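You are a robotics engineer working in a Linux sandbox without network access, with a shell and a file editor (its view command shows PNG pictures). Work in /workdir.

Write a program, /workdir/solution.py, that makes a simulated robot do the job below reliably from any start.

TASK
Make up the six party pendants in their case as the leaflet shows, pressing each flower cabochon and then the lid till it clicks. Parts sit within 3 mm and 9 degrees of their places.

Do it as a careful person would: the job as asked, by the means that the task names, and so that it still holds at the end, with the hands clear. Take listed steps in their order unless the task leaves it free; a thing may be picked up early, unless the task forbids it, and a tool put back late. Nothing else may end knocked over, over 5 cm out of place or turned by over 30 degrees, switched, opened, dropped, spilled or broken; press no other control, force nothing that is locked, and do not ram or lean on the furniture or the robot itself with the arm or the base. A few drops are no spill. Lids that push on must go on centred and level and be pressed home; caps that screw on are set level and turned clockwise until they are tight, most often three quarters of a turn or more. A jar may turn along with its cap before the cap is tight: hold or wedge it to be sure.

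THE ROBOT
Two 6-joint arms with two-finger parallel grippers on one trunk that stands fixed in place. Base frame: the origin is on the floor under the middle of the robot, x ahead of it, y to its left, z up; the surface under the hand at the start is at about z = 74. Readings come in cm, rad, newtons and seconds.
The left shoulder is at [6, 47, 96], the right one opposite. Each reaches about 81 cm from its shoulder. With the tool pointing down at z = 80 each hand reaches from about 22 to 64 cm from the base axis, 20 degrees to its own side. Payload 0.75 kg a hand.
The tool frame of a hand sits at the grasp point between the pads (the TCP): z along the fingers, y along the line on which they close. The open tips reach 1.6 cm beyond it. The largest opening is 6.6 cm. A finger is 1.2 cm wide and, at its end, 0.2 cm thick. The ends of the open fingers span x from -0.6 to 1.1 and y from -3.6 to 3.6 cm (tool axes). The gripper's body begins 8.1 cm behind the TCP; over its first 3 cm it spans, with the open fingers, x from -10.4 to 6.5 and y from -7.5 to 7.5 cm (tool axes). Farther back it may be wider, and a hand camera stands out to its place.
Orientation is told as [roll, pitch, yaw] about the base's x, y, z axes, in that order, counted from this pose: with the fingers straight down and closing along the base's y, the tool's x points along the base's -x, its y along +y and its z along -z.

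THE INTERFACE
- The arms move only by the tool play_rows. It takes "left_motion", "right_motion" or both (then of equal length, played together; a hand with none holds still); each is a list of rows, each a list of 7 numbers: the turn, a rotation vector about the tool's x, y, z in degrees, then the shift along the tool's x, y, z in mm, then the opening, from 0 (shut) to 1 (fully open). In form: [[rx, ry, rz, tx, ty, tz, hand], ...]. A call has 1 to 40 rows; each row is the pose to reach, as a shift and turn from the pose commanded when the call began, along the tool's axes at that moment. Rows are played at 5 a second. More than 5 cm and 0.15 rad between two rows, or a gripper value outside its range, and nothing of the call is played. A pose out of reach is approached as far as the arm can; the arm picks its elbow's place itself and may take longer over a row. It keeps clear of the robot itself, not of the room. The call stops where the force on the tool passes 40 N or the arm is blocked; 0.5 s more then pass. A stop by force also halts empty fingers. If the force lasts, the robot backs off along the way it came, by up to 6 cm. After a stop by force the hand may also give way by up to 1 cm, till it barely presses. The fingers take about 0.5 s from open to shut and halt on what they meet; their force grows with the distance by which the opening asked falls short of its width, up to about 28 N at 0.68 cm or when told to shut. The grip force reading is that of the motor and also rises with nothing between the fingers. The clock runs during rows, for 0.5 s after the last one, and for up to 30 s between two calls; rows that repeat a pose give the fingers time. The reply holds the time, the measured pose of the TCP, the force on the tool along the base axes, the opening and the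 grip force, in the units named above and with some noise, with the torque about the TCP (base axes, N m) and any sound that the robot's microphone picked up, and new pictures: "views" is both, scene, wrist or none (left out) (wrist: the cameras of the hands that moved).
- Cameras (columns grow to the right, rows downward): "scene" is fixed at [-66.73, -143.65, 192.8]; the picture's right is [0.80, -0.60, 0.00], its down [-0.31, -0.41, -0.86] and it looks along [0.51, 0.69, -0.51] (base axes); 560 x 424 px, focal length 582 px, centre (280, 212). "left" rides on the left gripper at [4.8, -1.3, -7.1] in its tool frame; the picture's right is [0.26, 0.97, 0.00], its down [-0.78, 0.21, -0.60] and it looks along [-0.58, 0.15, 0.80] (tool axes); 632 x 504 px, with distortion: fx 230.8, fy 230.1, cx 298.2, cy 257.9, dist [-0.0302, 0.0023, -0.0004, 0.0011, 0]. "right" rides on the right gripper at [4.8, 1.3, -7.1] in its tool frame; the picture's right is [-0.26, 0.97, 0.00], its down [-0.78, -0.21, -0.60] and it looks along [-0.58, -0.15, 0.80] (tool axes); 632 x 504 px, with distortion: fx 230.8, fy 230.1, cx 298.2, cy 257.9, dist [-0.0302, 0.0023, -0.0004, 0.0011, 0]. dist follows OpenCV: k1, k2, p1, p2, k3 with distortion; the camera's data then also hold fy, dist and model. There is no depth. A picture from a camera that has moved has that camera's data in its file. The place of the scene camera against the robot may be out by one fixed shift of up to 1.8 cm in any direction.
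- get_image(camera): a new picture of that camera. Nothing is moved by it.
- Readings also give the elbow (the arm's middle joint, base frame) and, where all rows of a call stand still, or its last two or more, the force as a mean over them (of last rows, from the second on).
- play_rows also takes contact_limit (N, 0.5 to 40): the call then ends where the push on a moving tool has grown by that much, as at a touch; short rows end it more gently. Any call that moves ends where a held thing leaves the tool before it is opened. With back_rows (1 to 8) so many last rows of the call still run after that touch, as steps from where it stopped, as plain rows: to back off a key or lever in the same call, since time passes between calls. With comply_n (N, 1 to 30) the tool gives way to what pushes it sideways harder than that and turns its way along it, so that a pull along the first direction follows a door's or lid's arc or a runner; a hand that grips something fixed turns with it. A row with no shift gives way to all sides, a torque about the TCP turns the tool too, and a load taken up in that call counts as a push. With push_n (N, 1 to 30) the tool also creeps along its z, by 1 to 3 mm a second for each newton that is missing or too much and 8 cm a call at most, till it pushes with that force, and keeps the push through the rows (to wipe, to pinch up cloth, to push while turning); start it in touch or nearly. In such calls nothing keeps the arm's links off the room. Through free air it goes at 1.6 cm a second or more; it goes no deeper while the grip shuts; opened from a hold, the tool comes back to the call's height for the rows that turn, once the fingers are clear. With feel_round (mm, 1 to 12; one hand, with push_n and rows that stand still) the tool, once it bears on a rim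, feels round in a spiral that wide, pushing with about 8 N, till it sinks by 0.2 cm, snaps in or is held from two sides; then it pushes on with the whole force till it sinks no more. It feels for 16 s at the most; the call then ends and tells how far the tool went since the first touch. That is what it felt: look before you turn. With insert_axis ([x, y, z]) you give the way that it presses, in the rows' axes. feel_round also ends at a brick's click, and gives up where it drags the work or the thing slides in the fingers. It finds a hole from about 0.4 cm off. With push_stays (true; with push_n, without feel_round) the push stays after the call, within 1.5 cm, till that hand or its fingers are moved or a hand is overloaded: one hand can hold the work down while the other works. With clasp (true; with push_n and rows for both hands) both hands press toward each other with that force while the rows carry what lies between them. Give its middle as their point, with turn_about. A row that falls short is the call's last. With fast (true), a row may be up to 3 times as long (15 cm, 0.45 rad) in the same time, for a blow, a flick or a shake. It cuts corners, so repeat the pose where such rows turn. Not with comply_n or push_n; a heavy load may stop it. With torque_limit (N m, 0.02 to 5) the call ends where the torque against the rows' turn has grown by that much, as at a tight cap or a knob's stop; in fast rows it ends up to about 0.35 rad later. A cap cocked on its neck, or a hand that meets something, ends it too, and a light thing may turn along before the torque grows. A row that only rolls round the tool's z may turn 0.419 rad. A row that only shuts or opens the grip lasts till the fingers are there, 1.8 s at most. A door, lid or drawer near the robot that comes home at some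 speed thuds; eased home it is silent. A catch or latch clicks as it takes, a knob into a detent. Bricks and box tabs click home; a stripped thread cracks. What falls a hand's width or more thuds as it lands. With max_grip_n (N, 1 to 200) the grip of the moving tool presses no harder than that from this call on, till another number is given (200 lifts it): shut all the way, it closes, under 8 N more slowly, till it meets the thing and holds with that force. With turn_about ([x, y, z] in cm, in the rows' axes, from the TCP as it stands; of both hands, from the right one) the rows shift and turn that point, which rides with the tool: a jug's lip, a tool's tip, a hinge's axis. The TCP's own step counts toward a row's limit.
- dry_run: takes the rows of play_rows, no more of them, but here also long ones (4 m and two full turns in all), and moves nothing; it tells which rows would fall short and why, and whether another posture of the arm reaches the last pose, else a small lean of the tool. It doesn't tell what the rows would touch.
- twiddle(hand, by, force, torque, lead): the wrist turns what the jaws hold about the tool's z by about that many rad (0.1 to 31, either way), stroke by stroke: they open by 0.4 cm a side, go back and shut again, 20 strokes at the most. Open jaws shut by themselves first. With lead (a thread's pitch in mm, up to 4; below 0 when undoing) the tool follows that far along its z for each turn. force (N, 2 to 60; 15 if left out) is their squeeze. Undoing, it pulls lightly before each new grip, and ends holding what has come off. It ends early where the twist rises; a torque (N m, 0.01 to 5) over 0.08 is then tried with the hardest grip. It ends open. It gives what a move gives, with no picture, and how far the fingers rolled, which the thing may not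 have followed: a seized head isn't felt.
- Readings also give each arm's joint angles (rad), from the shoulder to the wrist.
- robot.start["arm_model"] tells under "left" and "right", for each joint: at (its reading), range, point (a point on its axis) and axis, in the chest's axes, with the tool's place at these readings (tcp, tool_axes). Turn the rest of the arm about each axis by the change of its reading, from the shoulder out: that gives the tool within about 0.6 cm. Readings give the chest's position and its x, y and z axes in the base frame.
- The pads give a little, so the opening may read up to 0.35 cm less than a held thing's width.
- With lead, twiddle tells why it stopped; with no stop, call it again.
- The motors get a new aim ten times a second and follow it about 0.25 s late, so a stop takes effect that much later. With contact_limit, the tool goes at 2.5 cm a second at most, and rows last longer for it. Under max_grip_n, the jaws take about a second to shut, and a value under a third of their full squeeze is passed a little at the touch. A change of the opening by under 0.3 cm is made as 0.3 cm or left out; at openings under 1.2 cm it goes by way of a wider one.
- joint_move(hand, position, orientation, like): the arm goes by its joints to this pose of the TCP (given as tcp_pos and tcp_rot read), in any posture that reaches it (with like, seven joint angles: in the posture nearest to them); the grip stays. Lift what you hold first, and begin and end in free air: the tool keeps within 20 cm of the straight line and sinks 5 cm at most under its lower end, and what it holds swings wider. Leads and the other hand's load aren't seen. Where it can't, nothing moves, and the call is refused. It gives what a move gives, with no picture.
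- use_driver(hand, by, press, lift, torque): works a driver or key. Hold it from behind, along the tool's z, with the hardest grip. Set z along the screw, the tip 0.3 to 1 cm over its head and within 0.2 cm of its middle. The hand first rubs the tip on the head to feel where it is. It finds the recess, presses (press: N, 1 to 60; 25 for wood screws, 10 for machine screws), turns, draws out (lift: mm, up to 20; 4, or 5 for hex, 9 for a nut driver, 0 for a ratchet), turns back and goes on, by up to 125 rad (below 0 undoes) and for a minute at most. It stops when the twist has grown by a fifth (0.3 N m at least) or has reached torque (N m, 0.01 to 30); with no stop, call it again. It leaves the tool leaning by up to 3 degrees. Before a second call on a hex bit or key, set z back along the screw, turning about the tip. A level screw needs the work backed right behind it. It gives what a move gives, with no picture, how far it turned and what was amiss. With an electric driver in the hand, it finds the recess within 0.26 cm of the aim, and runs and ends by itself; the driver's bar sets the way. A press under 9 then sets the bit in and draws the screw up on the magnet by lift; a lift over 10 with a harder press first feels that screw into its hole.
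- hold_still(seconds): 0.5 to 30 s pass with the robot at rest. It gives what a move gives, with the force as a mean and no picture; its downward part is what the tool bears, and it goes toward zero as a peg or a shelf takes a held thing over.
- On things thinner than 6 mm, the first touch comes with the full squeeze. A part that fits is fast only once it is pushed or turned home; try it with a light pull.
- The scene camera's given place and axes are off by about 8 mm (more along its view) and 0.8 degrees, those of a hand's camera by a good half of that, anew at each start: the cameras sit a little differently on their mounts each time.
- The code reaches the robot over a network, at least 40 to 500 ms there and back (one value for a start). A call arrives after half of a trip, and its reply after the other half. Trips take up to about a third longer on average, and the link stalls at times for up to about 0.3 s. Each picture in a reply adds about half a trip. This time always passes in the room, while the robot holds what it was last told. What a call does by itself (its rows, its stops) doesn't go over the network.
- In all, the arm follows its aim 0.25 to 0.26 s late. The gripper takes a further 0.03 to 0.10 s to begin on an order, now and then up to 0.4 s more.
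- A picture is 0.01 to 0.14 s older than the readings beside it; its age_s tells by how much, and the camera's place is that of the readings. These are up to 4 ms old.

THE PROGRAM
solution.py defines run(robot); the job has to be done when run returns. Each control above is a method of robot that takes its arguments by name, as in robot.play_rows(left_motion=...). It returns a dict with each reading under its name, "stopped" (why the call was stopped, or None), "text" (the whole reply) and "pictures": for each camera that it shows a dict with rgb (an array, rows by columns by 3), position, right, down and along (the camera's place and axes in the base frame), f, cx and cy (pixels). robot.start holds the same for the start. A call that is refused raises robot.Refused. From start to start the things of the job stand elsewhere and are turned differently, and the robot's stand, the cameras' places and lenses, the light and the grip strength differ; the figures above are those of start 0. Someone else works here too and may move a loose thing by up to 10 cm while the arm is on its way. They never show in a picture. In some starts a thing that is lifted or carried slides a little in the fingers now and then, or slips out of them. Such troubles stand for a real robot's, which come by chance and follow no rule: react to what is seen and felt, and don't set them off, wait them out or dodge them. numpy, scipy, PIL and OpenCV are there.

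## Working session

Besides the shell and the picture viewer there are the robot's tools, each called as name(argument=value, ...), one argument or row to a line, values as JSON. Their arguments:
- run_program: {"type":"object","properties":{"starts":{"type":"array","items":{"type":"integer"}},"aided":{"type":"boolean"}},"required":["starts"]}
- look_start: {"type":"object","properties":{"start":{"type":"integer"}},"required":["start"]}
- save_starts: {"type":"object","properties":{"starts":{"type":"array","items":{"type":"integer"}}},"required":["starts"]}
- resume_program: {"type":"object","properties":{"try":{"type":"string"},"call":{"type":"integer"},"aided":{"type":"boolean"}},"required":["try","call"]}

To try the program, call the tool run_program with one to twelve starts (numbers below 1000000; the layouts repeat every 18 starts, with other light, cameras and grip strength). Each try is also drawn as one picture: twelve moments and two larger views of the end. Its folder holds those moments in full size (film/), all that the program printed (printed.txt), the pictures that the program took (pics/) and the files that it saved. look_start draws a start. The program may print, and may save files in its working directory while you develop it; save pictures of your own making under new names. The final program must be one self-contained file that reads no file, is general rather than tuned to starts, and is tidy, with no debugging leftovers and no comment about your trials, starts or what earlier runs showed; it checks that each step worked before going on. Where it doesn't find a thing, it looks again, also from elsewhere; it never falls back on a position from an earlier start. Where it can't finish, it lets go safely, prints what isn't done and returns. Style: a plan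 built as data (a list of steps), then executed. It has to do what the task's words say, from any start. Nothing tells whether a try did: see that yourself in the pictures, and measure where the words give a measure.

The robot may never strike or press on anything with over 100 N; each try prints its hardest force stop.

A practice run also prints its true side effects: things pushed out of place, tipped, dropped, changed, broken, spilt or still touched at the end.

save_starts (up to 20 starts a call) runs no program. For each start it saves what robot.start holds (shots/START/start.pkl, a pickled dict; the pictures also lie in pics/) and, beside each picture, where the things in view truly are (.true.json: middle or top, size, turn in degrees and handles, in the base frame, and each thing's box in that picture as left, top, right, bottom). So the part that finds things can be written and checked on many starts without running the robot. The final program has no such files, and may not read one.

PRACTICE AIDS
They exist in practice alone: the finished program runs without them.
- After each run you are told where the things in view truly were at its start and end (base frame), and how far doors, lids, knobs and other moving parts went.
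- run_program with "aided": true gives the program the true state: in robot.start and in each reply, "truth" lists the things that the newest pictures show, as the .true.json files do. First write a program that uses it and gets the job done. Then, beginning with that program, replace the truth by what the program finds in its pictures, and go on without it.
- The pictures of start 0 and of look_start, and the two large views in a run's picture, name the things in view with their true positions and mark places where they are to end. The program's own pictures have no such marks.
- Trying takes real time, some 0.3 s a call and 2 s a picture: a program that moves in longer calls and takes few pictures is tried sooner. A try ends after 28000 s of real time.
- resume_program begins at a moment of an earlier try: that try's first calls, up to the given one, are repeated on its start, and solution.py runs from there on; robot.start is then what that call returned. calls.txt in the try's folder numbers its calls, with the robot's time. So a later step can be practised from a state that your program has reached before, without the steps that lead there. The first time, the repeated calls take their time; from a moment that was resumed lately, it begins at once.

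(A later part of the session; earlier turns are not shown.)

View /workdir/pics/scenes0.png

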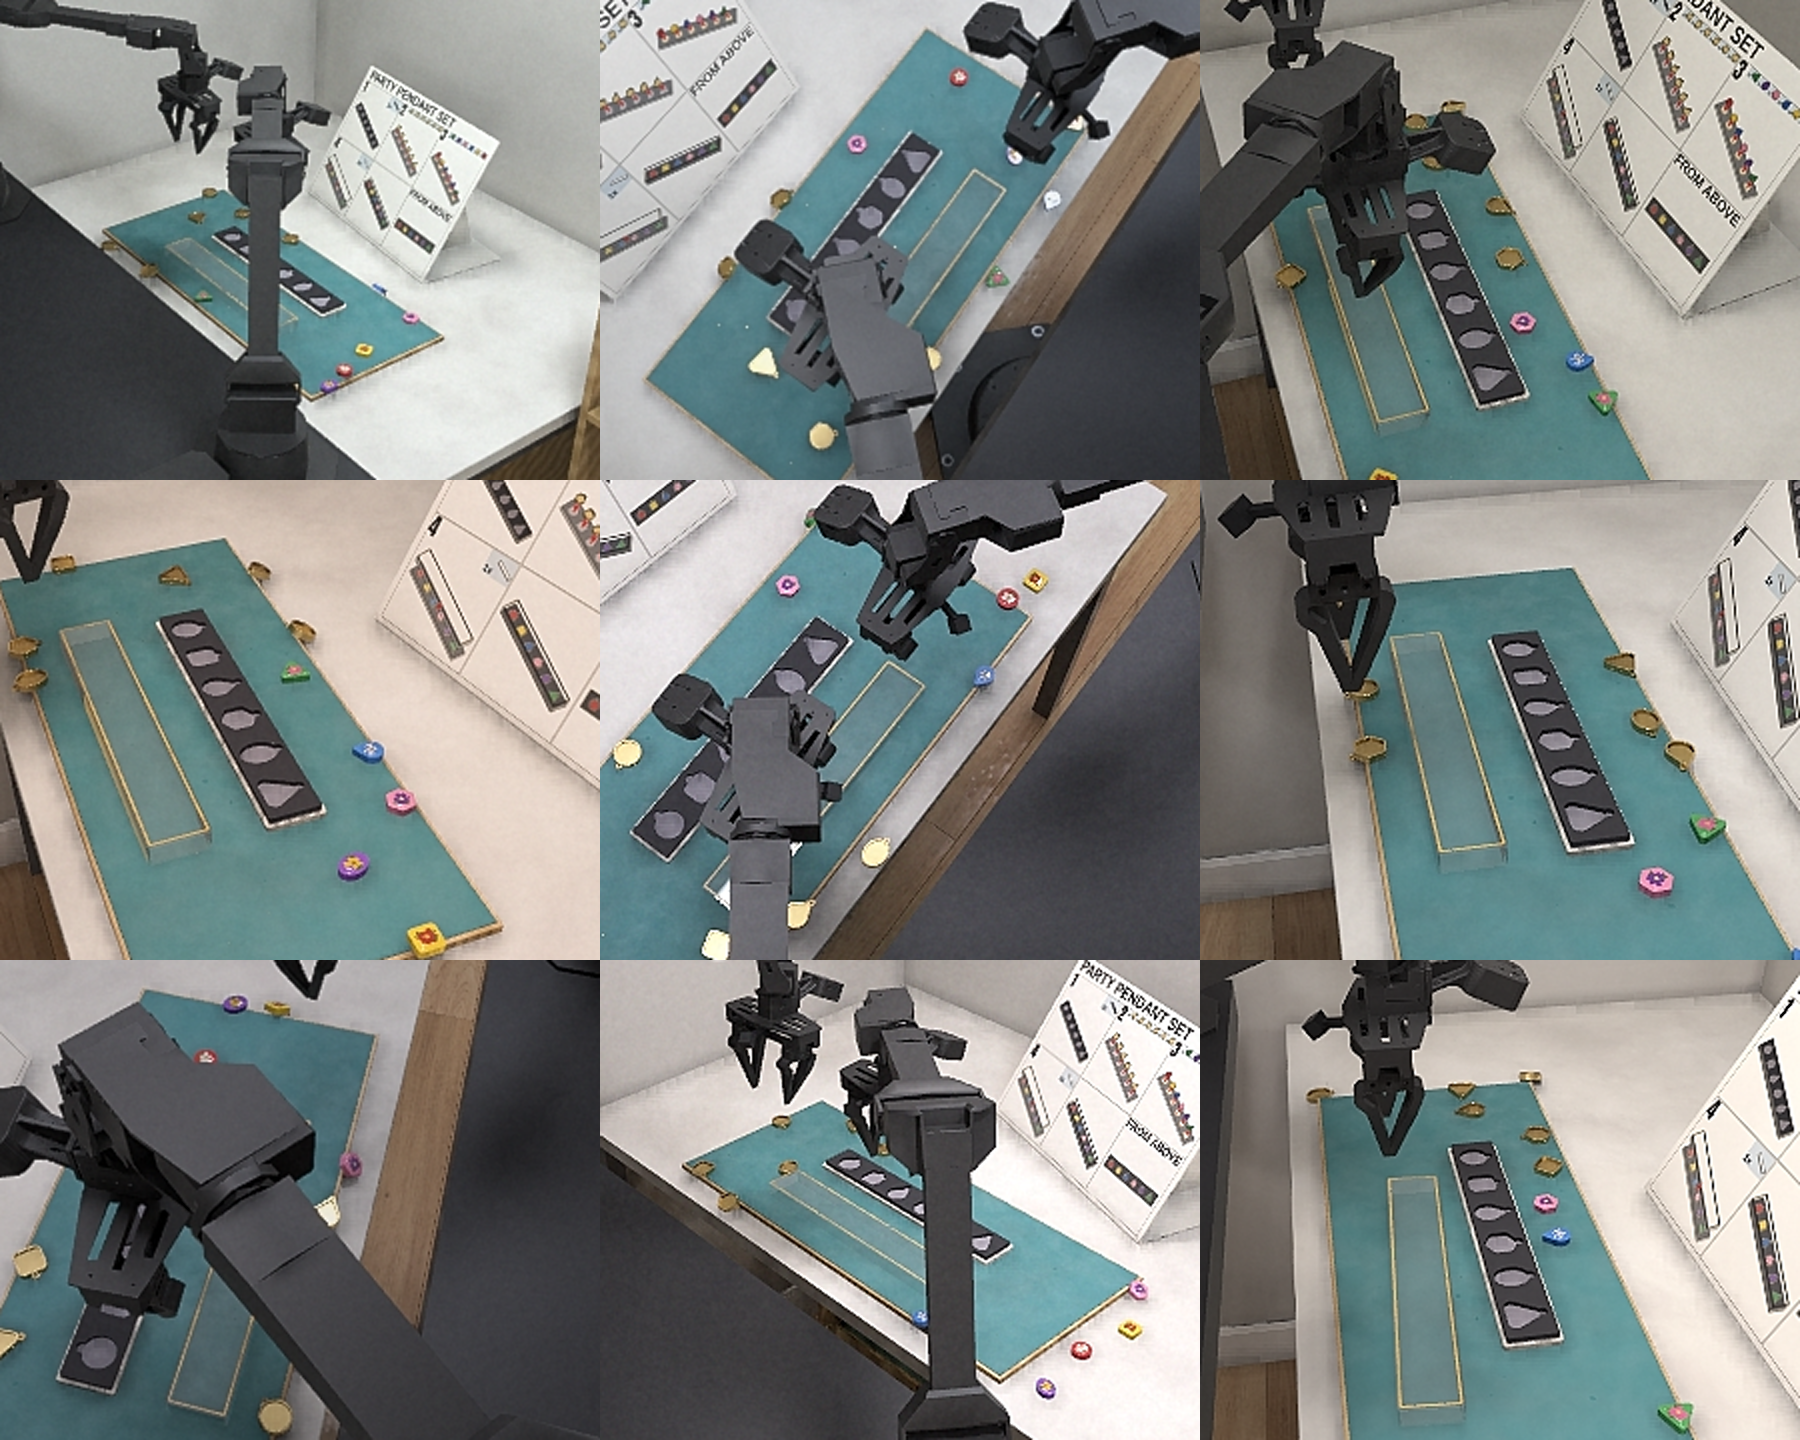

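look_start(
  start=1,
)

```text
t: 0.0
left_tcp_pos: [37.32, 18.97, 98.88]
left_tcp_rot: [0.009, 0.007, 0.0]
left_force: [0.0, -1.0, -1.2]
left_torque: [-0.01, 0.06, -0.01]
left_gripper_width: 6.61
left_finger_force: 0.0
left_joint angles: [0.731, 0.232, 0.0, 1.506, -0.002, 1.417, 0.73]
left_elbow: [15.42, 38.53, 123.79]
right_tcp_pos: [33.16, -12.34, 99.15]
right_tcp_rot: [-0.012, 0.009, -0.002]
right_force: [0.9, 1.2, 0.0]
right_torque: [0.05, -0.02, -0.01]
right_gripper_width: 6.61
right_finger_force: 0.0
right_joint angles: [0.906, 0.3, 0.0, 1.396, 0.0, 1.461, 0.906]
right_elbow: [15.0, -35.5, 122.91]
chest position: [0.0, -0.01, 96.0]
chest axes: [[1.0, 0.0, 0.0], [0.0, 1.0, 0.0], [0.0, 0.0, 1.0]]
pictures: runs/002_start1/pics/000_scene.png, runs/002_start1/pics/000_right.png, runs/002_start1/pics/000_left.png
```

```bash
cd /workdir; mkdir -p dev; cat > dev/base.py <<'EOF'
import numpy as np, pickle, os, sys
from scipy.spatial.transform import Rotation as Rot
R0=np.diag([-1.,1,-1])
def rpy2R(r): return Rot.from_euler('xyz',r).as_matrix()@R0
def R2rpy(R): return Rot.from_matrix(R@R0).as_euler('xyz')
class Arm:
    def __init__(s,robot,side):
        s.r=robot; s.side=side; s.upd(robot.start)
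        s.cp=s.p.copy(); s.cR=s.R.copy(); s.g=1.0
    def upd(s,rep):
        s.rep=rep
        s.p=np.array(rep[s.side+'_tcp_pos']); s.R=rpy2R(rep[s.side+'_tcp_rot'])
    def go(s,p,R=None,g=None,views=None,hold=1,step=4.0,**kw):
        p=np.array(p,float); R=s.cR if R is None else R; g=s.g if g is None else g
        d=s.cR.T@(p-s.cp); rv=Rot.from_matrix(s.cR.T@R).as_rotvec()
        n=int(max(1,np.ceil(np.linalg.norm(d)/step),np.ceil(np.linalg.norm(rv)/0.14)))
        rows=[list(np.degrees(rv)*k/n)+list(d*10*k/n)+[g] for k in range(1,n+1)]
        rows+=[rows[-1]]*hold
        a={s.side+'_motion':rows}
        if views: a['views']=views
        rep=s.r.play_rows(**a,**kw)
        s.cp=p; s.cR=R; s.g=g; s.upd(rep)
        print(s.side,'cmd',p.round(2),R2rpy(R).round(3),'got',s.p,rep[s.side+'_tcp_rot'],'F',rep[s.side+'_force'],rep['stopped'],rep['t'])
        return rep
EOF
cat > solution.py <<'EOF'
import sys,os
print(os.getcwd(), os.listdir('.'), os.path.exists('/workdir/dev/base.py'))
EOF
cat dev/base.py >> solution.py
cat >> solution.py <<'EOF'
def run(robot):
    print(dir(robot))
    L=Arm(robot,'left'); Rr=Arm(robot,'right')
    log=[]
    def shot(a,*k,**kw):
        r=a.go(*k,views='wrist',**kw); log.append(r); return r
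    Rr.go([33,-25,100],rpy2R([0,0,0]))
    r=shot(L,[55,12,92],rpy2R([0,-0.6,0]))
    print(r['text']); print(r.keys())
    shot(L,[60,12,92],rpy2R([0,-0.5,0]))
    shot(L,[60,2,92],rpy2R([0,-0.5,0]))
    shot(L,[60,20,92],rpy2R([0,-0.5,0]))
    for y in [18,13,7,1,-5,-10]:
        shot(L,[47,y,81],rpy2R([0,0,0]))
    shot(L,[36,-10,82],rpy2R([0,0,0]))
    shot(L,[36,4,82],rpy2R([0,0,0]))
    shot(L,[36,18,82],rpy2R([0,0,0]))
    for t in robot.start['truth']:
        print(t)
    for p in [[34.0, 29.3],[28.8, 36.7],[28.9, 12.5],[59.0, 6.1],[58.8, 19.2],[45.7, 26.6]]:
        L.go([p[0],p[1],84])
        shot(L,[p[0],p[1],79.5])
        L.go([p[0],p[1],84])
    L.go([35,30,100])
    for p in [[49.1, -25.2],[31.1, -29.1],[27.0, -16.9],[55.1, -7.0],[35.3, -19.4],[27.3, -2.8]]:
        Rr.go([p[0],p[1],84])
        shot(Rr,[p[0],p[1],79.5])
        Rr.go([p[0],p[1],84])
    pickle.dump(log,open('log.pkl','wb'))
EOF
```

```text
(no output)
```

run_program(
  starts=[1],
  aided=true,
)

```text
start 1: the program ran to its end; ended at 76 s after 51 calls; force stops 0; side effects: none; picture: runs/003_start1/film.png
truly, at the start (base frame, cm): round pendant setting middle [34.0, 29.3, 75.5], turned 137.0 degrees; square pendant setting middle [28.8, 36.7, 75.5], turned -115.0 degrees; teardrop pendant setting middle [28.9, 12.5, 75.5], turned -113.0 degrees; hexagon pendant setting middle [59.0, 6.1, 75.2], turned 157.0 degrees; oval pendant setting middle [58.8, 19.2, 75.4], turned 56.0 degrees; triangle pendant setting middle [45.7, 26.6, 75.5], turned 84.0 degrees; red flower cabochon middle [49.1, -25.2, 75.7], turned -45.0 degrees; yellow flower cabochon middle [31.1, -29.1, 75.7], turned 114.0 degrees; blue flower cabochon middle [27.0, -16.9, 74.6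], turned 7.0 degrees; pink flower cabochon middle [55.1, -7.0, 75.7], turned -4.0 degrees; purple flower cabochon middle [35.3, -19.4, 75.7], turned 44.0 degrees; green flower cabochon middle [27.3, -2.8, 74.6], turned -137.0 degrees; clear pendant case lid middle [36.0, 4.0, 76.2], turned -90.0 degrees; teal project board middle [43.5, 4.0, 74.5], turned -90.0 degrees; long pendant case middle [47.0, 4.0, 75.8], turned -90.0 degrees; pendant set leaflet middle [78.1, 10.8, 87.3], turned -91.0 degrees
truly, at the end (base frame, cm): round pendant setting middle [34.0, 29.3, 75.5], turned 137.0 degrees; square pendant setting middle [28.8, 36.7, 75.5], turned -115.0 degrees; teardrop pendant setting middle [28.9, 12.5, 75.5], turned -113.0 degrees; hexagon pendant setting middle [59.0, 6.1, 75.2], turned 157.0 degrees; oval pendant setting middle [58.8, 19.2, 75.4], turned 56.0 degrees; triangle pendant setting middle [45.7, 26.6, 75.5], turned 84.0 degrees; red flower cabochon middle [49.1, -25.2, 75.7], turned -45.0 degrees; yellow flower cabochon middle [31.1, -29.1, 75.7], turned 114.0 degrees; blue flower cabochon middle [27.0, -16.9, 74.6], turned 7.0 degrees; pink flower cabochon middle [55.1, -7.0, 75.7], turned -4.0 degrees; purple flower cabochon middle [35.3, -19.4, 75.7], turned 44.0 degrees; green flower cabochon middle [27.3, -2.8, 74.6], turned -137.0 degrees; clear pendant case lid middle [36.0, 4.0, 76.2], turned -90.0 degrees; teal project board middle [43.5, 4.0, 74.5], turned -90.0 degrees; long pendant case middle [47.0, 4.0, 75.8], turned -90.0 degrees
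93] [-0.009, 0.025, 0.0] F [12.9, -3.0, -4.4] None 44.9
left cmd [45.7 26.6 79.5] [0. 0. 0.] got [45.69 39.03 80.13] [-0.016, -0.012, 0.001] F [1.4, -1.3, 5.6] None 46.1
left cmd [45.7 26.6 84. ] [0. 0. 0.] got [44.95 39.18 82.79] [-0.009, 0.028, 0.0] F [-0.1, 0.5, -8.9] None 47.4
left cmd [ 35.  30. 100.] [0. 0. 0.] got [34.63 42.69 99.39] [-0.016, 0.018, 0.002] F [3.8, -1.8, -6.2] None 49.2
right cmd [ 49.1 -25.2  84. ] [0. 0. 0.] got [ 48.62 -25.08  84.36] [0.005, 0.005, 0.002] F [-13.1, -6.9, 2.2] None 51.2
right cmd [ 49.1 -25.2  79.5] [0. 0. 0.] got [ 49.07 -24.91  80.23] [0.012, -0.007, 0.002] F [2.9, 1.9, 4.8] None 52.5
right cmd [ 49.1 -25.2  84. ] [0. 0. 0.] got [ 48.41 -25.34  82.53] [-0.007, 0.031, 0.002] F [-2.3, 0.0, -7.8] None 53.8
right cmd [ 31.1 -29.1  84. ] [0. 0. 0.] got [ 31.24 -29.17  83.77] [0.0, 0.012, 0.0] F [11.0, 6.4, -3.8] None 55.6
right cmd [ 31.1 -29.1  79.5] [0. 0. 0.] got [ 31.57 -28.84  80.2 ] [0.016, -0.011, 0.0] F [3.0, 1.2, 5.9] None 56.8
right cmd [ 31.1 -29.1  84. ] [0. 0. 0.] got [ 30.91 -29.21  83.47] [-0.004, 0.016, 0.0] F [-0.4, -2.0, -8.7] None 58.1
right cmd [ 27.  -16.9  84. ] [0. 0. 0.] got [ 27.   -16.92  84.36] [0.009, -0.005, -0.001] F [-5.8, -9.5, -0.3] None 59.7
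right cmd [ 27.  -16.9  79.5] [0. 0. 0.] got [ 27.28 -16.51  80.27] [0.014, -0.011, 0.0] F [2.0, 2.4, 5.6] None 61.0
right cmd [ 27.  -16.9  84. ] [0. 0. 0.] got [ 26.79 -17.27  83.22] [-0.017, 0.011, -0.002] F [-1.4, -0.9, -8.9] None 62.3
right cmd [55.1 -7.  84. ] [0. 0. 0.] got [51.6  -7.88 84.36] [0.005, -0.002, 0.0] F [-6.5, -4.5, 1.3] None 64.6
right cmd [55.1 -7.  79.5] [0. 0. 0.] got [51.59 -8.   78.88] [-0.005, 0.01, 0.0] F [11.6, 11.3, -0.9] None 65.8
right cmd [55.1 -7.  84. ] [0. 0. 0.] got [51.6  -7.99 83.62] [0.0, 0.004, 0.0] F [-3.7, -2.0, 0.9] None 67.2
right cmd [ 35.3 -19.4  84. ] [0. 0. 0.] got [ 32.07 -20.61  83.44] [-0.007, 0.01, 0.0] F [9.7, 9.1, -4.5] None 69.5
right cmd [ 35.3 -19.4  79.5] [0. 0. 0.] got [ 32.34 -20.27  80.08] [0.014, -0.011, 0.0] F [2.7, 2.4, 4.3] None 70.7
right cmd [ 35.3 -19.4  84. ] [0. 0. 0.] got [ 31.55 -20.92  83.  ] [-0.012, 0.016, 0.0] F [-0.5, -2.1, -9.1] None 72.0
right cmd [27.3 -2.8 84. ] [0. 0. 0.] got [23.94 -4.14 84.5 ] [0.005, -0.007, 0.0] F [-5.9, -14.2, 0.1] None 73.8
right cmd [27.3 -2.8 79.5] [0. 0. 0.] got [24.09 -3.82 80.3 ] [0.01, -0.011, 0.0] F [2.4, 3.3, 4.0] None 75.1
right cmd [27.3 -2.8 84. ] [0. 0. 0.] got [23.79 -4.48 82.71] [-0.029, 0.007, 0.0] F [1.4, -1.4, -7.1] None 76.4
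```

```bash
cd /workdir; ls runs/003_start1 runs/003_start1/pics | head -80; head -c 9000 runs/003_start1/printed.txt; cat runs/003_start1/calls.txt | head -20
```

```text
runs/003_start1:
calls.txt
film
film.png
log.pkl
pics
printed.txt
solution.py

runs/003_start1/pics:
000_left.json
000_left.png
000_right.json
000_right.png
000_scene.json
000_scene.png
002_left.json
002_left.png
003_left.json
003_left.png
004_left.json
004_left.png
006_left.json
006_left.png
007_left.json
007_left.png
008_left.json
008_left.png
010_left.json
010_left.png
011_left.json
011_left.png
012_left.json
012_left.png
013_left.json
013_left.png
014_left.json
014_left.png
016_left.json
016_left.png
017_left.json
017_left.png
020_left.json
020_left.png
023_left.json
023_left.png
027_left.json
027_left.png
031_left.json
031_left.png
035_left.json
035_left.png
039_left.json
039_left.png
044_right.json
044_right.png
047_right.json
047_right.png
051_right.json
051_right.png
055_right.json
055_right.png
059_right.json
059_right.png
062_right.json
062_right.png
/workdir/runs/003_start1 ['.link', 'solution.py', 'printed.txt', 'pics'] True
['Refused', '__class__', '__copy__', '__deepcopy__', '__delattr__', '__dict__', '__dir__', '__doc__', '__eq__', '__firstlineno__', '__format__', '__ge__', '__getattr__', '__getattribute__', '__getstate__', '__gt__', '__hash__', '__init__', '__init_subclass__', '__le__', '__lt__', '__module__', '__ne__', '__new__', '__reduce__', '__reduce_ex__', '__repr__', '__setattr__', '__sizeof__', '__static_attributes__', '__str__', '__subclasshook__', '__weakref__', '_answer', '_n', 'start']
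right cmd [ 33. -25. 100.] [0. 0. 0.] got [ 32.89 -24.99  99.71] [-0.004, 0.01, 0.004] F [10.0, 10.5, 2.7] None 1.6
left cmd [55. 12. 92.] [ 0.  -0.6  0. ] got [54.99 12.03 92.33] [-0.002, -0.595, 0.0] F [-13.0, 11.6, 0.7] None 3.7
t: 3.7
left_tcp_pos: [54.99, 12.03, 92.33]
left_tcp_rot: [-0.002, -0.595, 0.0]
left_force: [-13.0, 11.6, 0.7]
left_torque: [0.11, 0.24, 0.06]
left_gripper_width: 6.61
left_finger_force: 0.1
left_joint angles: [0.745, 0.63, 0.0, 1.204, -0.501, 0.908, 0.976]
left_elbow: [22.5, 31.71, 116.7]
right_tcp_pos: [32.88, -25.0, 99.7]
right_tcp_rot: [-0.004, 0.01, 0.004]
right_force: [9.6, 8.9, 2.2]
right_torque: [-0.28, 0.21, -0.02]
right_gripper_width: 6.61
right_finger_force: 0.1
right_joint angles: [0.682, -0.01, 0.0, 1.796, 0.005, 1.367, 0.677]
right_elbow: [10.41, -43.4, 126.1]
left joints allow a turn about the tool's z of: [4.014, -2.094]
chest position: [0.0, -0.01, 96.0]
chest axes: [[1.0, 0.0, 0.0], [0.0, 1.0, 0.0], [0.0, 0.0, 1.0]]
dict_keys(['stopped', 'text', 't', 'left_tcp_pos', 'left_tcp_rot', 'left_force', 'left_torque', 'left_gripper_width', 'left_finger_force', 'left_joint angles', 'left_elbow', 'right_tcp_pos', 'right_tcp_rot', 'right_force', 'right_torque', 'right_gripper_width', 'right_finger_force', 'right_joint angles', 'right_elbow', "left joints allow a turn about the tool's z of", 'chest position', 'chest axes', 'truth', 'pictures'])
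left cmd [60. 12. 92.] [ 0.  -0.5  0. ] got [59.95 11.9  92.28] [-0.005, -0.501, 0.0] F [-20.5, 15.2, -3.1] None 5.0
left cmd [60.  2. 92.] [ 0.  -0.5  0. ] got [60.15  8.4  92.36] [-0.004, -0.501, 0.005] F [-7.7, 7.1, 2.2] None 6.1
left cmd [60. 20. 92.] [ 0.  -0.5  0. ] got [59.76 26.07 90.44] [0.009, -0.466, -0.003] F [17.9, -9.6, -2.4] None 8.2
left cmd [47. 18. 81.] [0. 0. 0.] got [47.49 24.22 81.97] [-0.01, -0.016, 0.0] F [0.5, -0.3, 3.2] None 10.1
left cmd [47. 13. 81.] [0. 0. 0.] got [47.22 19.47 81.58] [-0.005, -0.002, -0.002] F [-13.7, 9.4, 1.2] None 11.4
left cmd [47.  7. 81.] [0. 0. 0.] got [47.2  13.39 81.44] [-0.005, -0.002, -0.002] F [-14.4, 13.5, 0.9] None 12.7
left cmd [47.  1. 81.] [0. 0. 0.] got [47.13  7.03 81.5 ] [-0.003, 0.0, -0.002] F [-17.7, 16.8, 2.0] None 14.0
left cmd [47. -5. 81.] [0. 0. 0.] got [46.99  2.74 81.45] [-0.002, 0.0, -0.003] F [-8.7, 9.9, 2.4] None 15.2
left cmd [ 47. -10.  81.] [0. 0. 0.] got [46.65  2.94 79.67] [0.016, 0.012, -0.002] F [11.3, -11.7, -4.3] None 16.1
left cmd [ 36. -10.  82.] [0. 0. 0.] got [35.65  3.32 80.65] [0.025, 0.008, -0.002] F [12.4, -18.0, -5.0] None 17.7
left cmd [36.  4. 82.] [0. 0. 0.] got [35.52 16.85 81.16] [0.014, 0.012, 0.0] F [9.6, -10.4, -5.7] None 19.4
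left cmd [36. 18. 82.] [0. 0. 0.] got [35.53 30.54 81.6 ] [0.002, 0.014, 0.0] F [10.9, -6.0, -6.0] None 21.2
{'name': 'round pendant setting', 'centre': [34.0, 29.3, 75.5], 'size': [3.2, 3.8, 0.8], 'yaw': 137.0, 'tilt': 0, 'foot_top_z': [75.1, 75.9]}
{'name': 'square pendant setting', 'centre': [28.8, 36.7, 75.5], 'size': [3.0, 3.6, 0.8], 'yaw': -115.0, 'tilt': 0, 'foot_top_z': [75.1, 75.9]}
{'name': 'teardrop pendant setting', 'centre': [28.9, 12.5, 75.5], 'size': [2.9, 4.1, 0.8], 'yaw': -113.0, 'tilt': 0, 'foot_top_z': [75.1, 75.9]}
{'name': 'hexagon pendant setting', 'centre': [59.0, 6.1, 75.2], 'size': [3.1, 4.0, 0.8], 'yaw': 157.0, 'tilt': 32, 'foot_top_z': [73.8, 76.7]}
{'name': 'oval pendant setting', 'centre': [58.8, 19.2, 75.4], 'size': [2.7, 4.1, 0.8], 'yaw': 56.0, 'tilt': 38, 'foot_top_z': [73.6, 77.2]}
{'name': 'triangle pendant setting', 'centre': [45.7, 26.6, 75.5], 'size': [3.6, 3.9, 0.8], 'yaw': 84.0, 'tilt': 0, 'foot_top_z': [75.1, 75.9]}
{'name': 'red flower cabochon', 'centre': [49.1, -25.2, 75.7], 'size': [2.7, 2.7, 1.1], 'yaw': -45.0, 'tilt': 0, 'foot_top_z': [75.1, 76.2]}
{'name': 'yellow flower cabochon', 'centre': [31.1, -29.1, 75.7], 'size': [2.5, 2.5, 1.1], 'yaw': 114.0, 'tilt': 0, 'foot_top_z': [75.1, 76.2]}
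{'name': 'blue flower cabochon', 'centre': [27.0, -16.9, 74.6], 'size': [2.4, 3.0, 1.1], 'yaw': 7.0, 'tilt': 0, 'foot_top_z': [74.0, 75.1]}
{'name': 'pink flower cabochon', 'centre': [55.1, -7.0, 75.7], 'size': [2.6, 2.9, 1.1], 'yaw': -4.0, 'tilt': 0, 'foot_top_z': [75.1, 76.2]}
{'name': 'purple flower cabochon', 'centre': [35.3, -19.4, 75.7], 'size': [2.2, 3.0, 1.1], 'yaw': 44.0, 'tilt': 0, 'foot_top_z': [75.1, 76.2]}
{'name': 'green flower cabochon', 'centre': [27.3, -2.8, 74.6], 'size': [3.1, 2.8, 1.1], 'yaw': -137.0, 'tilt': 0, 'foot_top_z': [74.0, 75.1]}
{'name': 'clear pendant case lid', 'centre': [36.0, 4.0, 76.2], 'size': [35.0, 5.9, 2.2], 'yaw': -90.0, 'tilt': 0, 'foot_top_z': [75.1, 77.3]}
{'name': 'teal project board', 'centre': [43.5, 4.0, 74.5], 'size': [68.0, 30.0, 1.1], 'yaw': -90.0, 'tilt': 0, 'foot_top_z': [74.0, 75.1]}
{'name': 'long pendant case', 'centre': [47.0, 4.0, 75.8], 'size': [35.0, 5.9, 1.4], 'yaw': -90.0, 'tilt': 0, 'foot_top_z': [75.1, 76.4]}
{'name': 'pendant set leaflet', 'centre': [78.1, 10.8, 87.3], 'size': [42.0, 19.3, 26.5], 'yaw': -91.0, 'tilt': 0, 'foot_top_z': [74.0, 100.5]}
left cmd [34.  29.3 84. ] [0. 0. 0.] got [33.72 41.94 83.68] [-0.012, 0.007, -0.002] F [10.6, -2.7, -6.5] None 22.7
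left cmd [34.  29.3 79.5] [0. 0. 0.] got [34.16 41.85 80.  ] [-0.016, -0.016, 0.0] F [0.9, -1.1, 5.8] None 23.9
left cmd [34.  29.3 84. ] [0. 0. 0.] got [33.44 41.94 83.34] [-0.014, 0.02, -0.003] F [-0.1, -0.7, -10.6] None 25.2
left cmd [28.8 36.7 84. ] [0. 0. 0.] got [28.52 49.16 83.71] [-0.019, 0.009, -0.002] F [11.1, 0.2, -4.8] None 26.7
left cmd [28.8 36.7 79.5] [0. 0. 0.] got [28.9  49.17 79.79] [-0.018, -0.017, 0.001] F [3.1, 0.3, 7.6] None 27.9
left cmd [28.8 36.7 84. ] [0. 0. 0.] got [28.15 49.05 83.32] [-0.023, 0.014, -0.002] F [1.5, -0.5, -10.8] None 29.2
left cmd [28.9 12.5 84. ] [0. 0. 0.] got [28.76 25.32 84.4 ] [-0.014, -0.01, 0.002] F [-7.1, 8.0, 1.3] None 31.4
left cmd [28.9 12.5 79.5] [0. 0. 0.] got [29.06 25.04 80.13] [-0.017, -0.016, 0.002] F [0.8, -0.8, 6.3] None 32.6
left cmd [28.9 12.5 84. ] [0. 0. 0.] got [28.38 25.63 83.31] [0.007, 0.012, 0.002] F [1.2, -0.4, -10.6] None 34.0
left cmd [59.   6.1 84. ] [0. 0. 0.] got [58.73 18.51 84.44] [-0.009, -0.004, 0.001] F [-19.7, 9.4, 0.5] None 36.5
left cmd [59.   6.1 79.5] [0. 0. 0.] got [58.66 18.59 79.79] [-0.009, -0.004, 0.001] F [7.2, -3.9, 3.5] None 37.8
left cmd [59.   6.1 84. ] [0. 0. 0.] got [58.08 19.02 81.77] [0.011, 0.033, 0.001] F [-2.5, 0.0, -6.6] None 39.1
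left cmd [58.8 19.2 84. ] [0. 0. 0.] got [58.07 31.77 82.24] [-0.002, 0.033, 0.0] F [24.2, -6.7, -4.4] None 40.7
left cmd [58.8 19.2 79.5] [0. 0. 0.] got [58.64 31.59 80.13] [-0.014, -0.009, 0.0] F [-0.1, -0.4, 4.0] None 42.0
left cmd [58.8 19.2 84. ] [0. 0. 0.] got [57.9  31.87 81.77] [0.0, 0.04, 0.0] F [0.4, -0.3, -8.2] None 43.2
left cmd [45.7 26.6 84. ] [0. 0. 0.] got [45.27 39.13 82.93] [-0.009, 0.025, 0.0] F [12.9, -3.0, -4.4] None 44.9
left cmd [45.7 26.6 79.5] [0. 0. 0.] got [45.69 39.03 80.13] [-0.016, -0.012, 0.001] F [1.4, -1.3, 5.6] None 46.1
left cmd [45.7 26.6 84. ] [0. 0. 0.] got [44.95 39.18 82.79] [-0.009, 0.028, 0.0] F [-0.1, 0.5, -8.9] None 47.4
left cmd [ 35.  30. 100.] [0. 0. 0.] got [34.63 42.69 99.39] [-0.016, 0.018, 0.002] F [3.8, -1.8, -6.2] None 49.2
right cmd [ 49.1 -25.2  84. ] [0. 0. 0.] got [ 48.62 -25.08  84.36] [0.005, 0.005, 0.002] F [-13.1, -6.9, 2.2] None 51.2
right cmd [ 49.1 -25.2  79.5] [0. 0. 0.] got [ 49.07 -24.91  80.23] [0.012, -0.007, 0.002] F [2.9, 1.9, 4.8] None 52.5
right cmd [ 49.1 -25.2  84. ] [0. 0. 0.] got [ 48.41 -25.34  82.53] [-0.007, 0.031, 0.002] F [-2.3, 0.0, -7.8] None 53.8
right cmd [ 31.1 -29.1  84. ] [0. 0. 0.] got [ 31.24 -29.17  83.77] [0.0, 0.012, 0.0] F [11.0, 6.4, -3.8] None 55.6
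right cmd [ 31.1 -29.1  79.5] [0. 0. 0.] got [ 31.57 -28.84  80.2 ] [0.016, -0.011, 0.0] F [3.0, 1.2, 5.9] None 56.8
right cmd [ 31.1 -29.1  84. ] [0. 0. 0.] got [ 30.91 -29.21  83.47] [-0.004, 0.016, 0.0] F [-0.4, -2.0, -8.7] None 58.1
right cmd [ 27.  -16.9  84. ] [0. 0. 0.] got [ 27.   -16.92  84.36] [0.009, -0.005, -0.001] F [-5.8, -9.5, -0.3] None 59.7
right cmd [ 27.  -16.9  79.5] [0. 0. 0.] got [ 27.28 -16.51  80.27] [0.014, -0.011, 0.0] F [2.0, 2.4, 5.6] None 61.0
right cmd [ 27.  -16.9  84. ] [0. 0. 0.] got [ 26.79 -17.27  83.22] [-0.017, 0.011, -0.002] F [-1.4, -0.9, -8.9] None 62.3
right cmd [55.1 -7.  84. ] [0. 0. 0.] got [51.6  -7.88 84.36] [0.005, -0.002, 0.0] F [-6.5, -4.5, 1.3] None 64.6
right cmd [55.1 -7.  79.5] [0. 0. 0.] got [51.59 -8.   71 1.6 s play_rows
2 3.7 s play_rows
3 5.0 s play_rows
4 6.1 s play_rows
5 8.2 s play_rows
6 10.1 s play_rows
7 11.4 s play_rows
8 12.7 s play_rows
9 14.0 s play_rows
10 15.2 s play_rows
11 16.1 s play_rows
12 17.7 s play_rows
13 19.4 s play_rows
14 21.2 s play_rows
15 22.7 s play_rows
16 23.9 s play_rows
17 25.2 s play_rows
18 26.7 s play_rows
19 27.9 s play_rows
20 29.2 s play_rows
```

View /workdir/runs/003_start1/film.png

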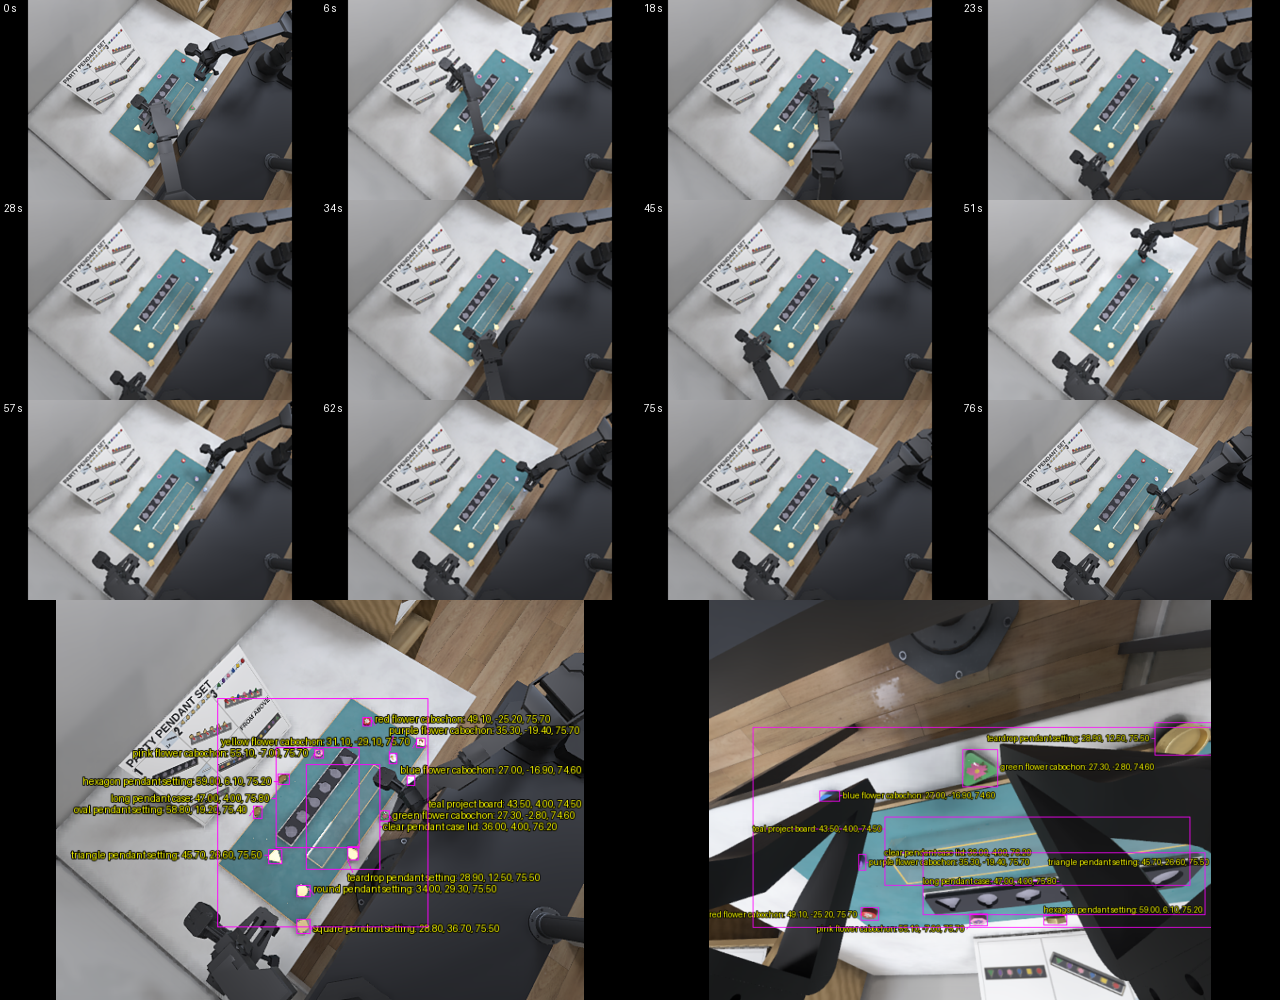

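```bash
cd /workdir; cat > dev/mont.py <<'EOF'
import sys,cv2,numpy as np
def mont(ims,out,cols=3,scale=1.0,labels=None):
    ims=[cv2.resize(i,None,fx=scale,fy=scale,interpolation=cv2.INTER_CUBIC if scale>1 else cv2.INTER_AREA) if scale!=1 else i.copy() for i in ims]
    h=max(i.shape[0] for i in ims); w=max(i.shape[1] for i in ims)
    rows=(len(ims)+cols-1)//cols
    M=np.zeros((rows*h,cols*w,3),np.uint8)
    for k,i in enumerate(ims):
        if labels: cv2.putText(i,str(labels[k]),(3,14),0,0.45,(0,0,255),1)
        M[k//cols*h:k//cols*h+i.shape[0],k%cols*w:k%cols*w+i.shape[1]]=i
    cv2.imwrite(out,M)
if __name__=='__main__':
    mont([cv2.imread(f) for f in sys.argv[4:]],sys.argv[1],int(sys.argv[2]),float(sys.argv[3]),[f.split('/')[-1] for f in sys.argv[4:]])
EOF
python3 -c "
import cv2
i=cv2.imread('runs/003_start1/pics/003_left.png')
i=cv2.rotate(i,cv2.ROTATE_180)
cv2.imwrite('pics/a.png',cv2.resize(i,None,fx=2,fy=2,interpolation=cv2.INTER_CUBIC))
"
P=runs/003_start1/pics; python3 dev/mont.py pics/b.png 3 1 $P/{007,008,010,011,012,013,014,016,017}_left.png
```

```text
(no output)
```

View /workdir/pics/a.png

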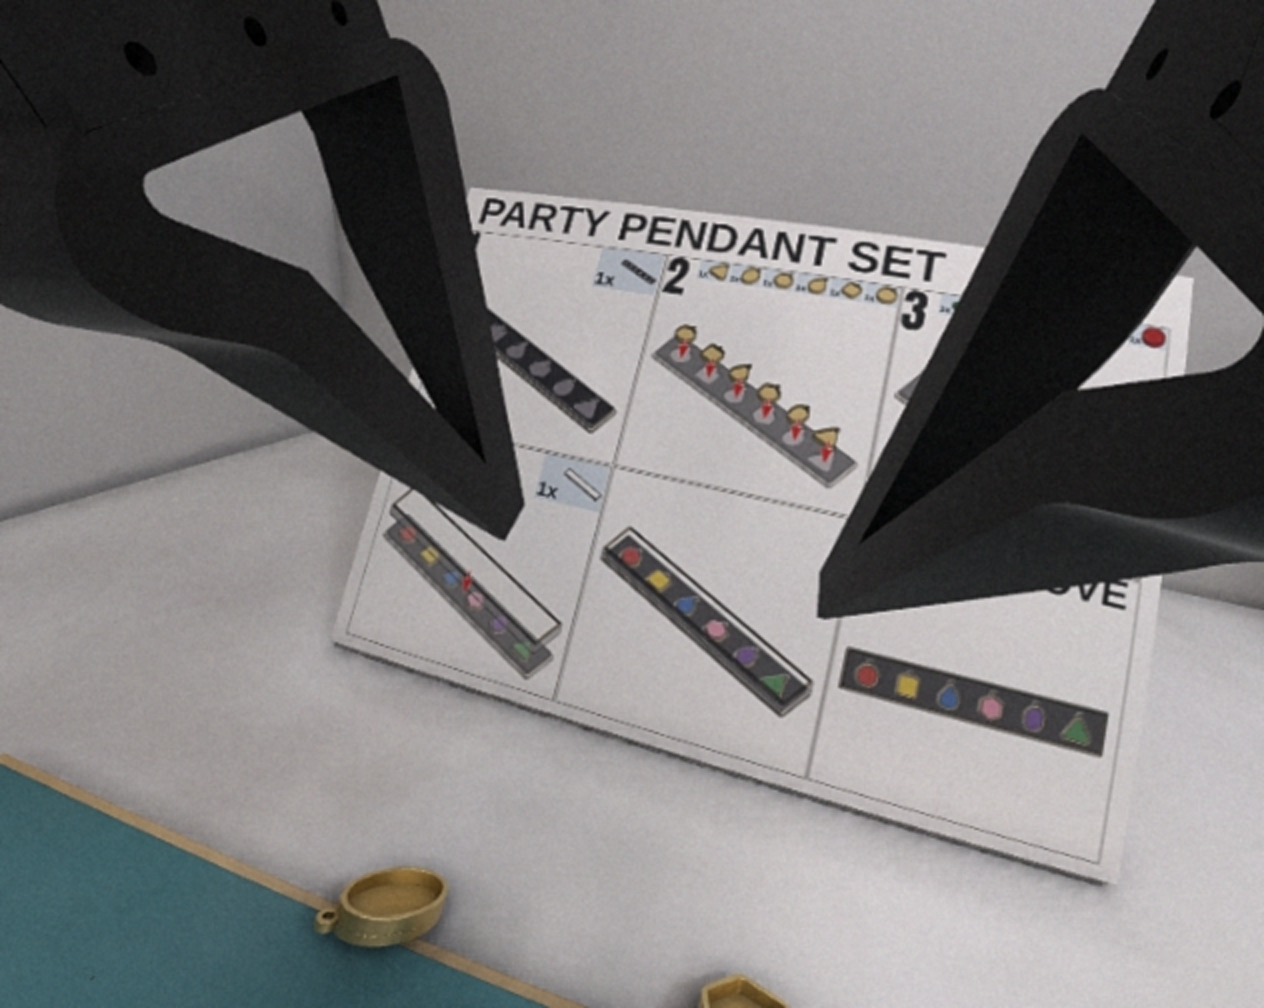

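View /workdir/pics/b.png

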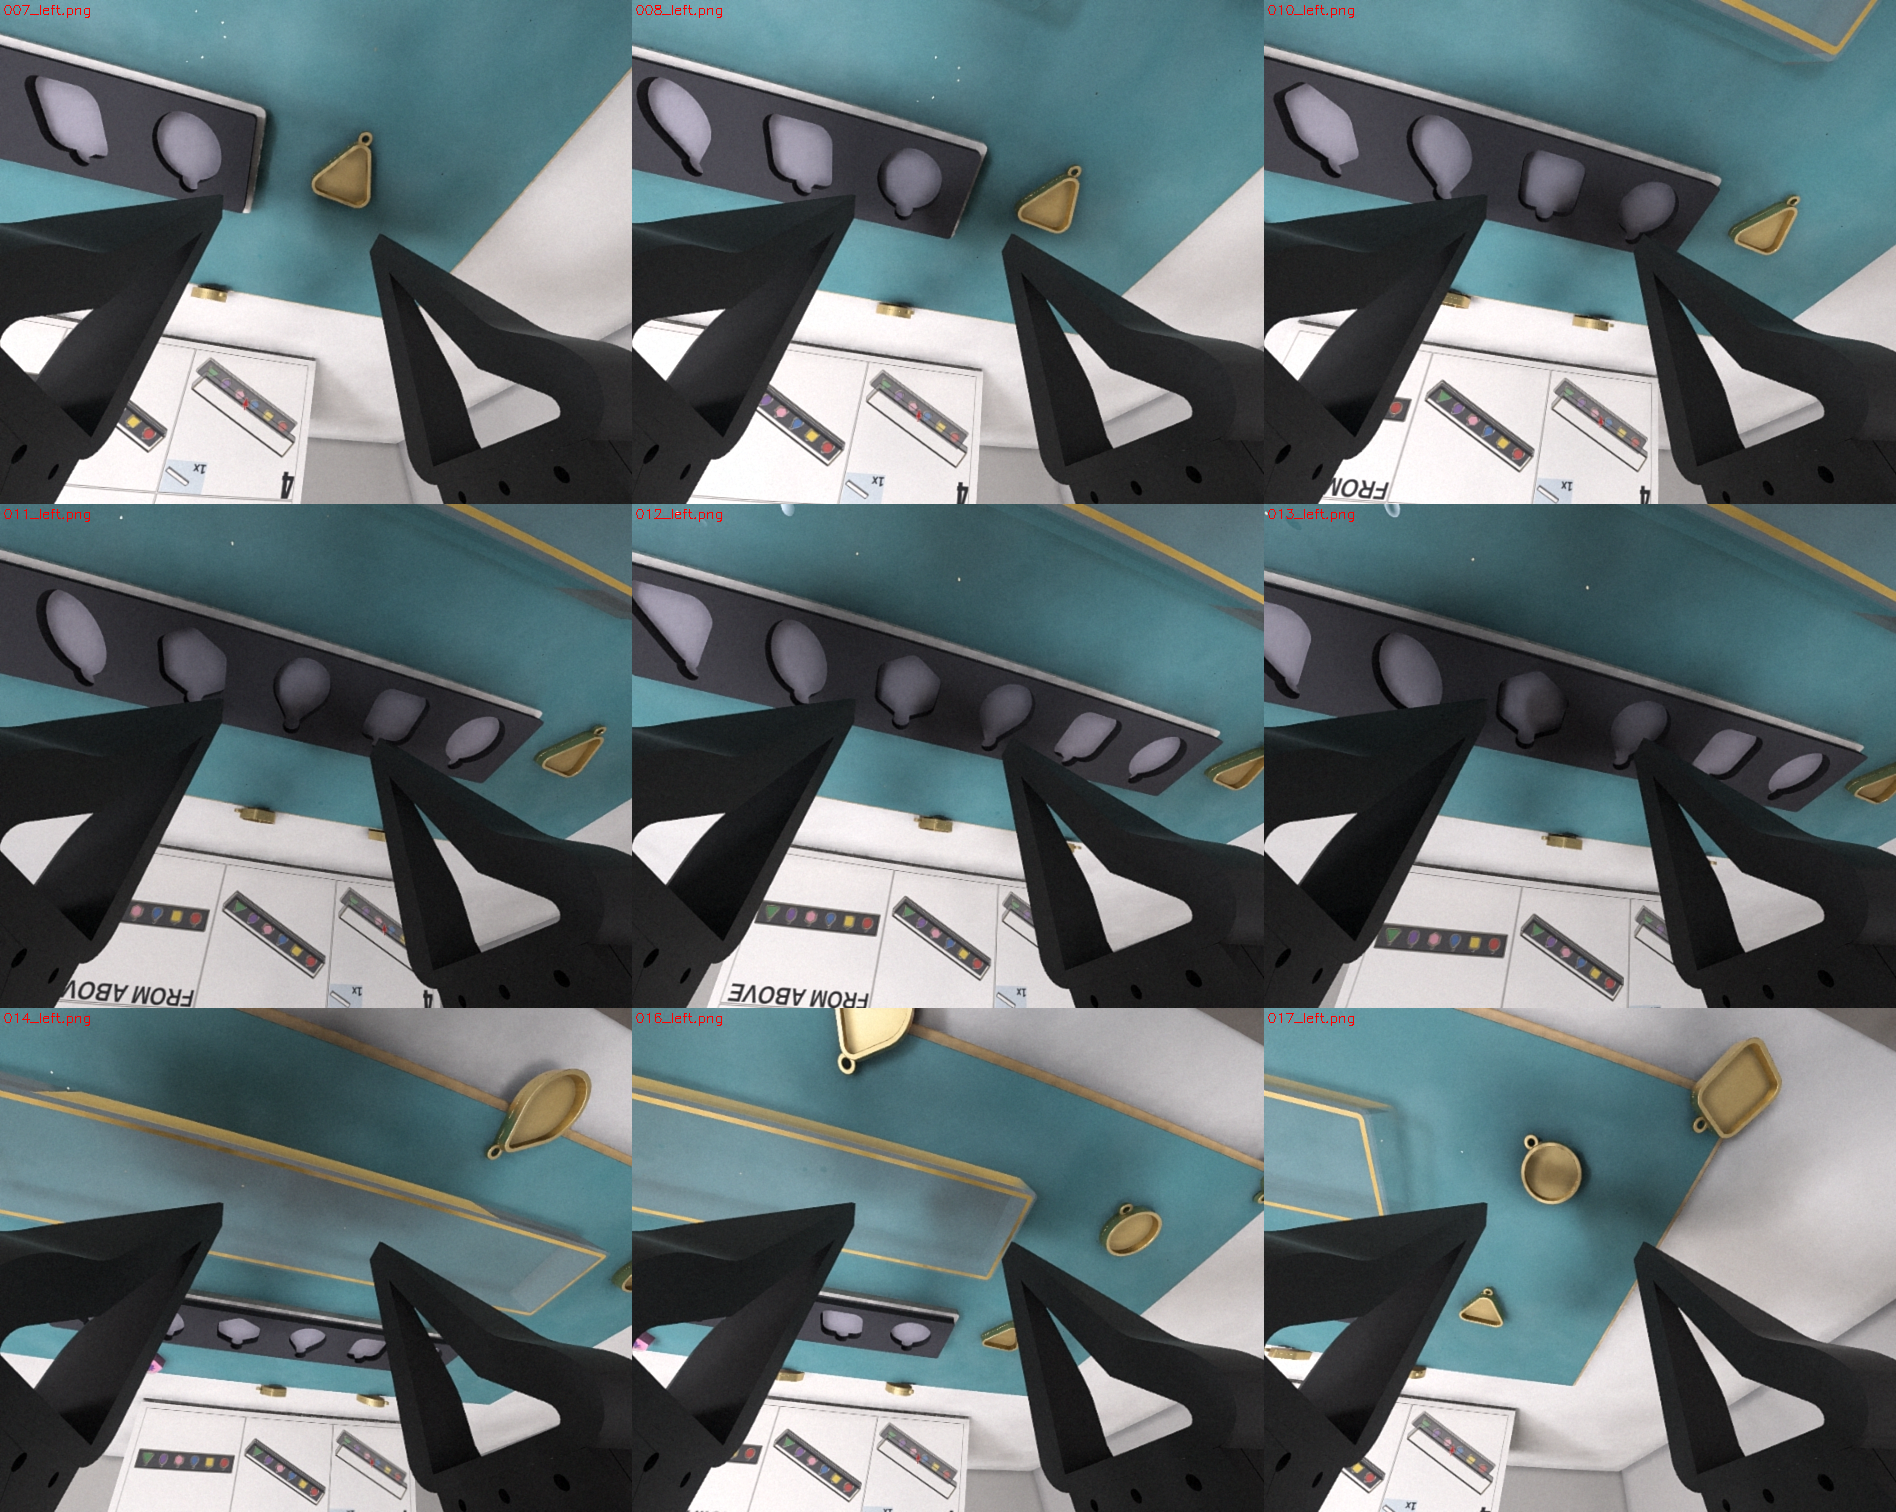

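```bash
cd /workdir; P=runs/003_start1/pics; python3 dev/mont.py pics/b.png 3 1 $P/{044,047,051,055,059,062}_right.png
```

```text
(no output)
```

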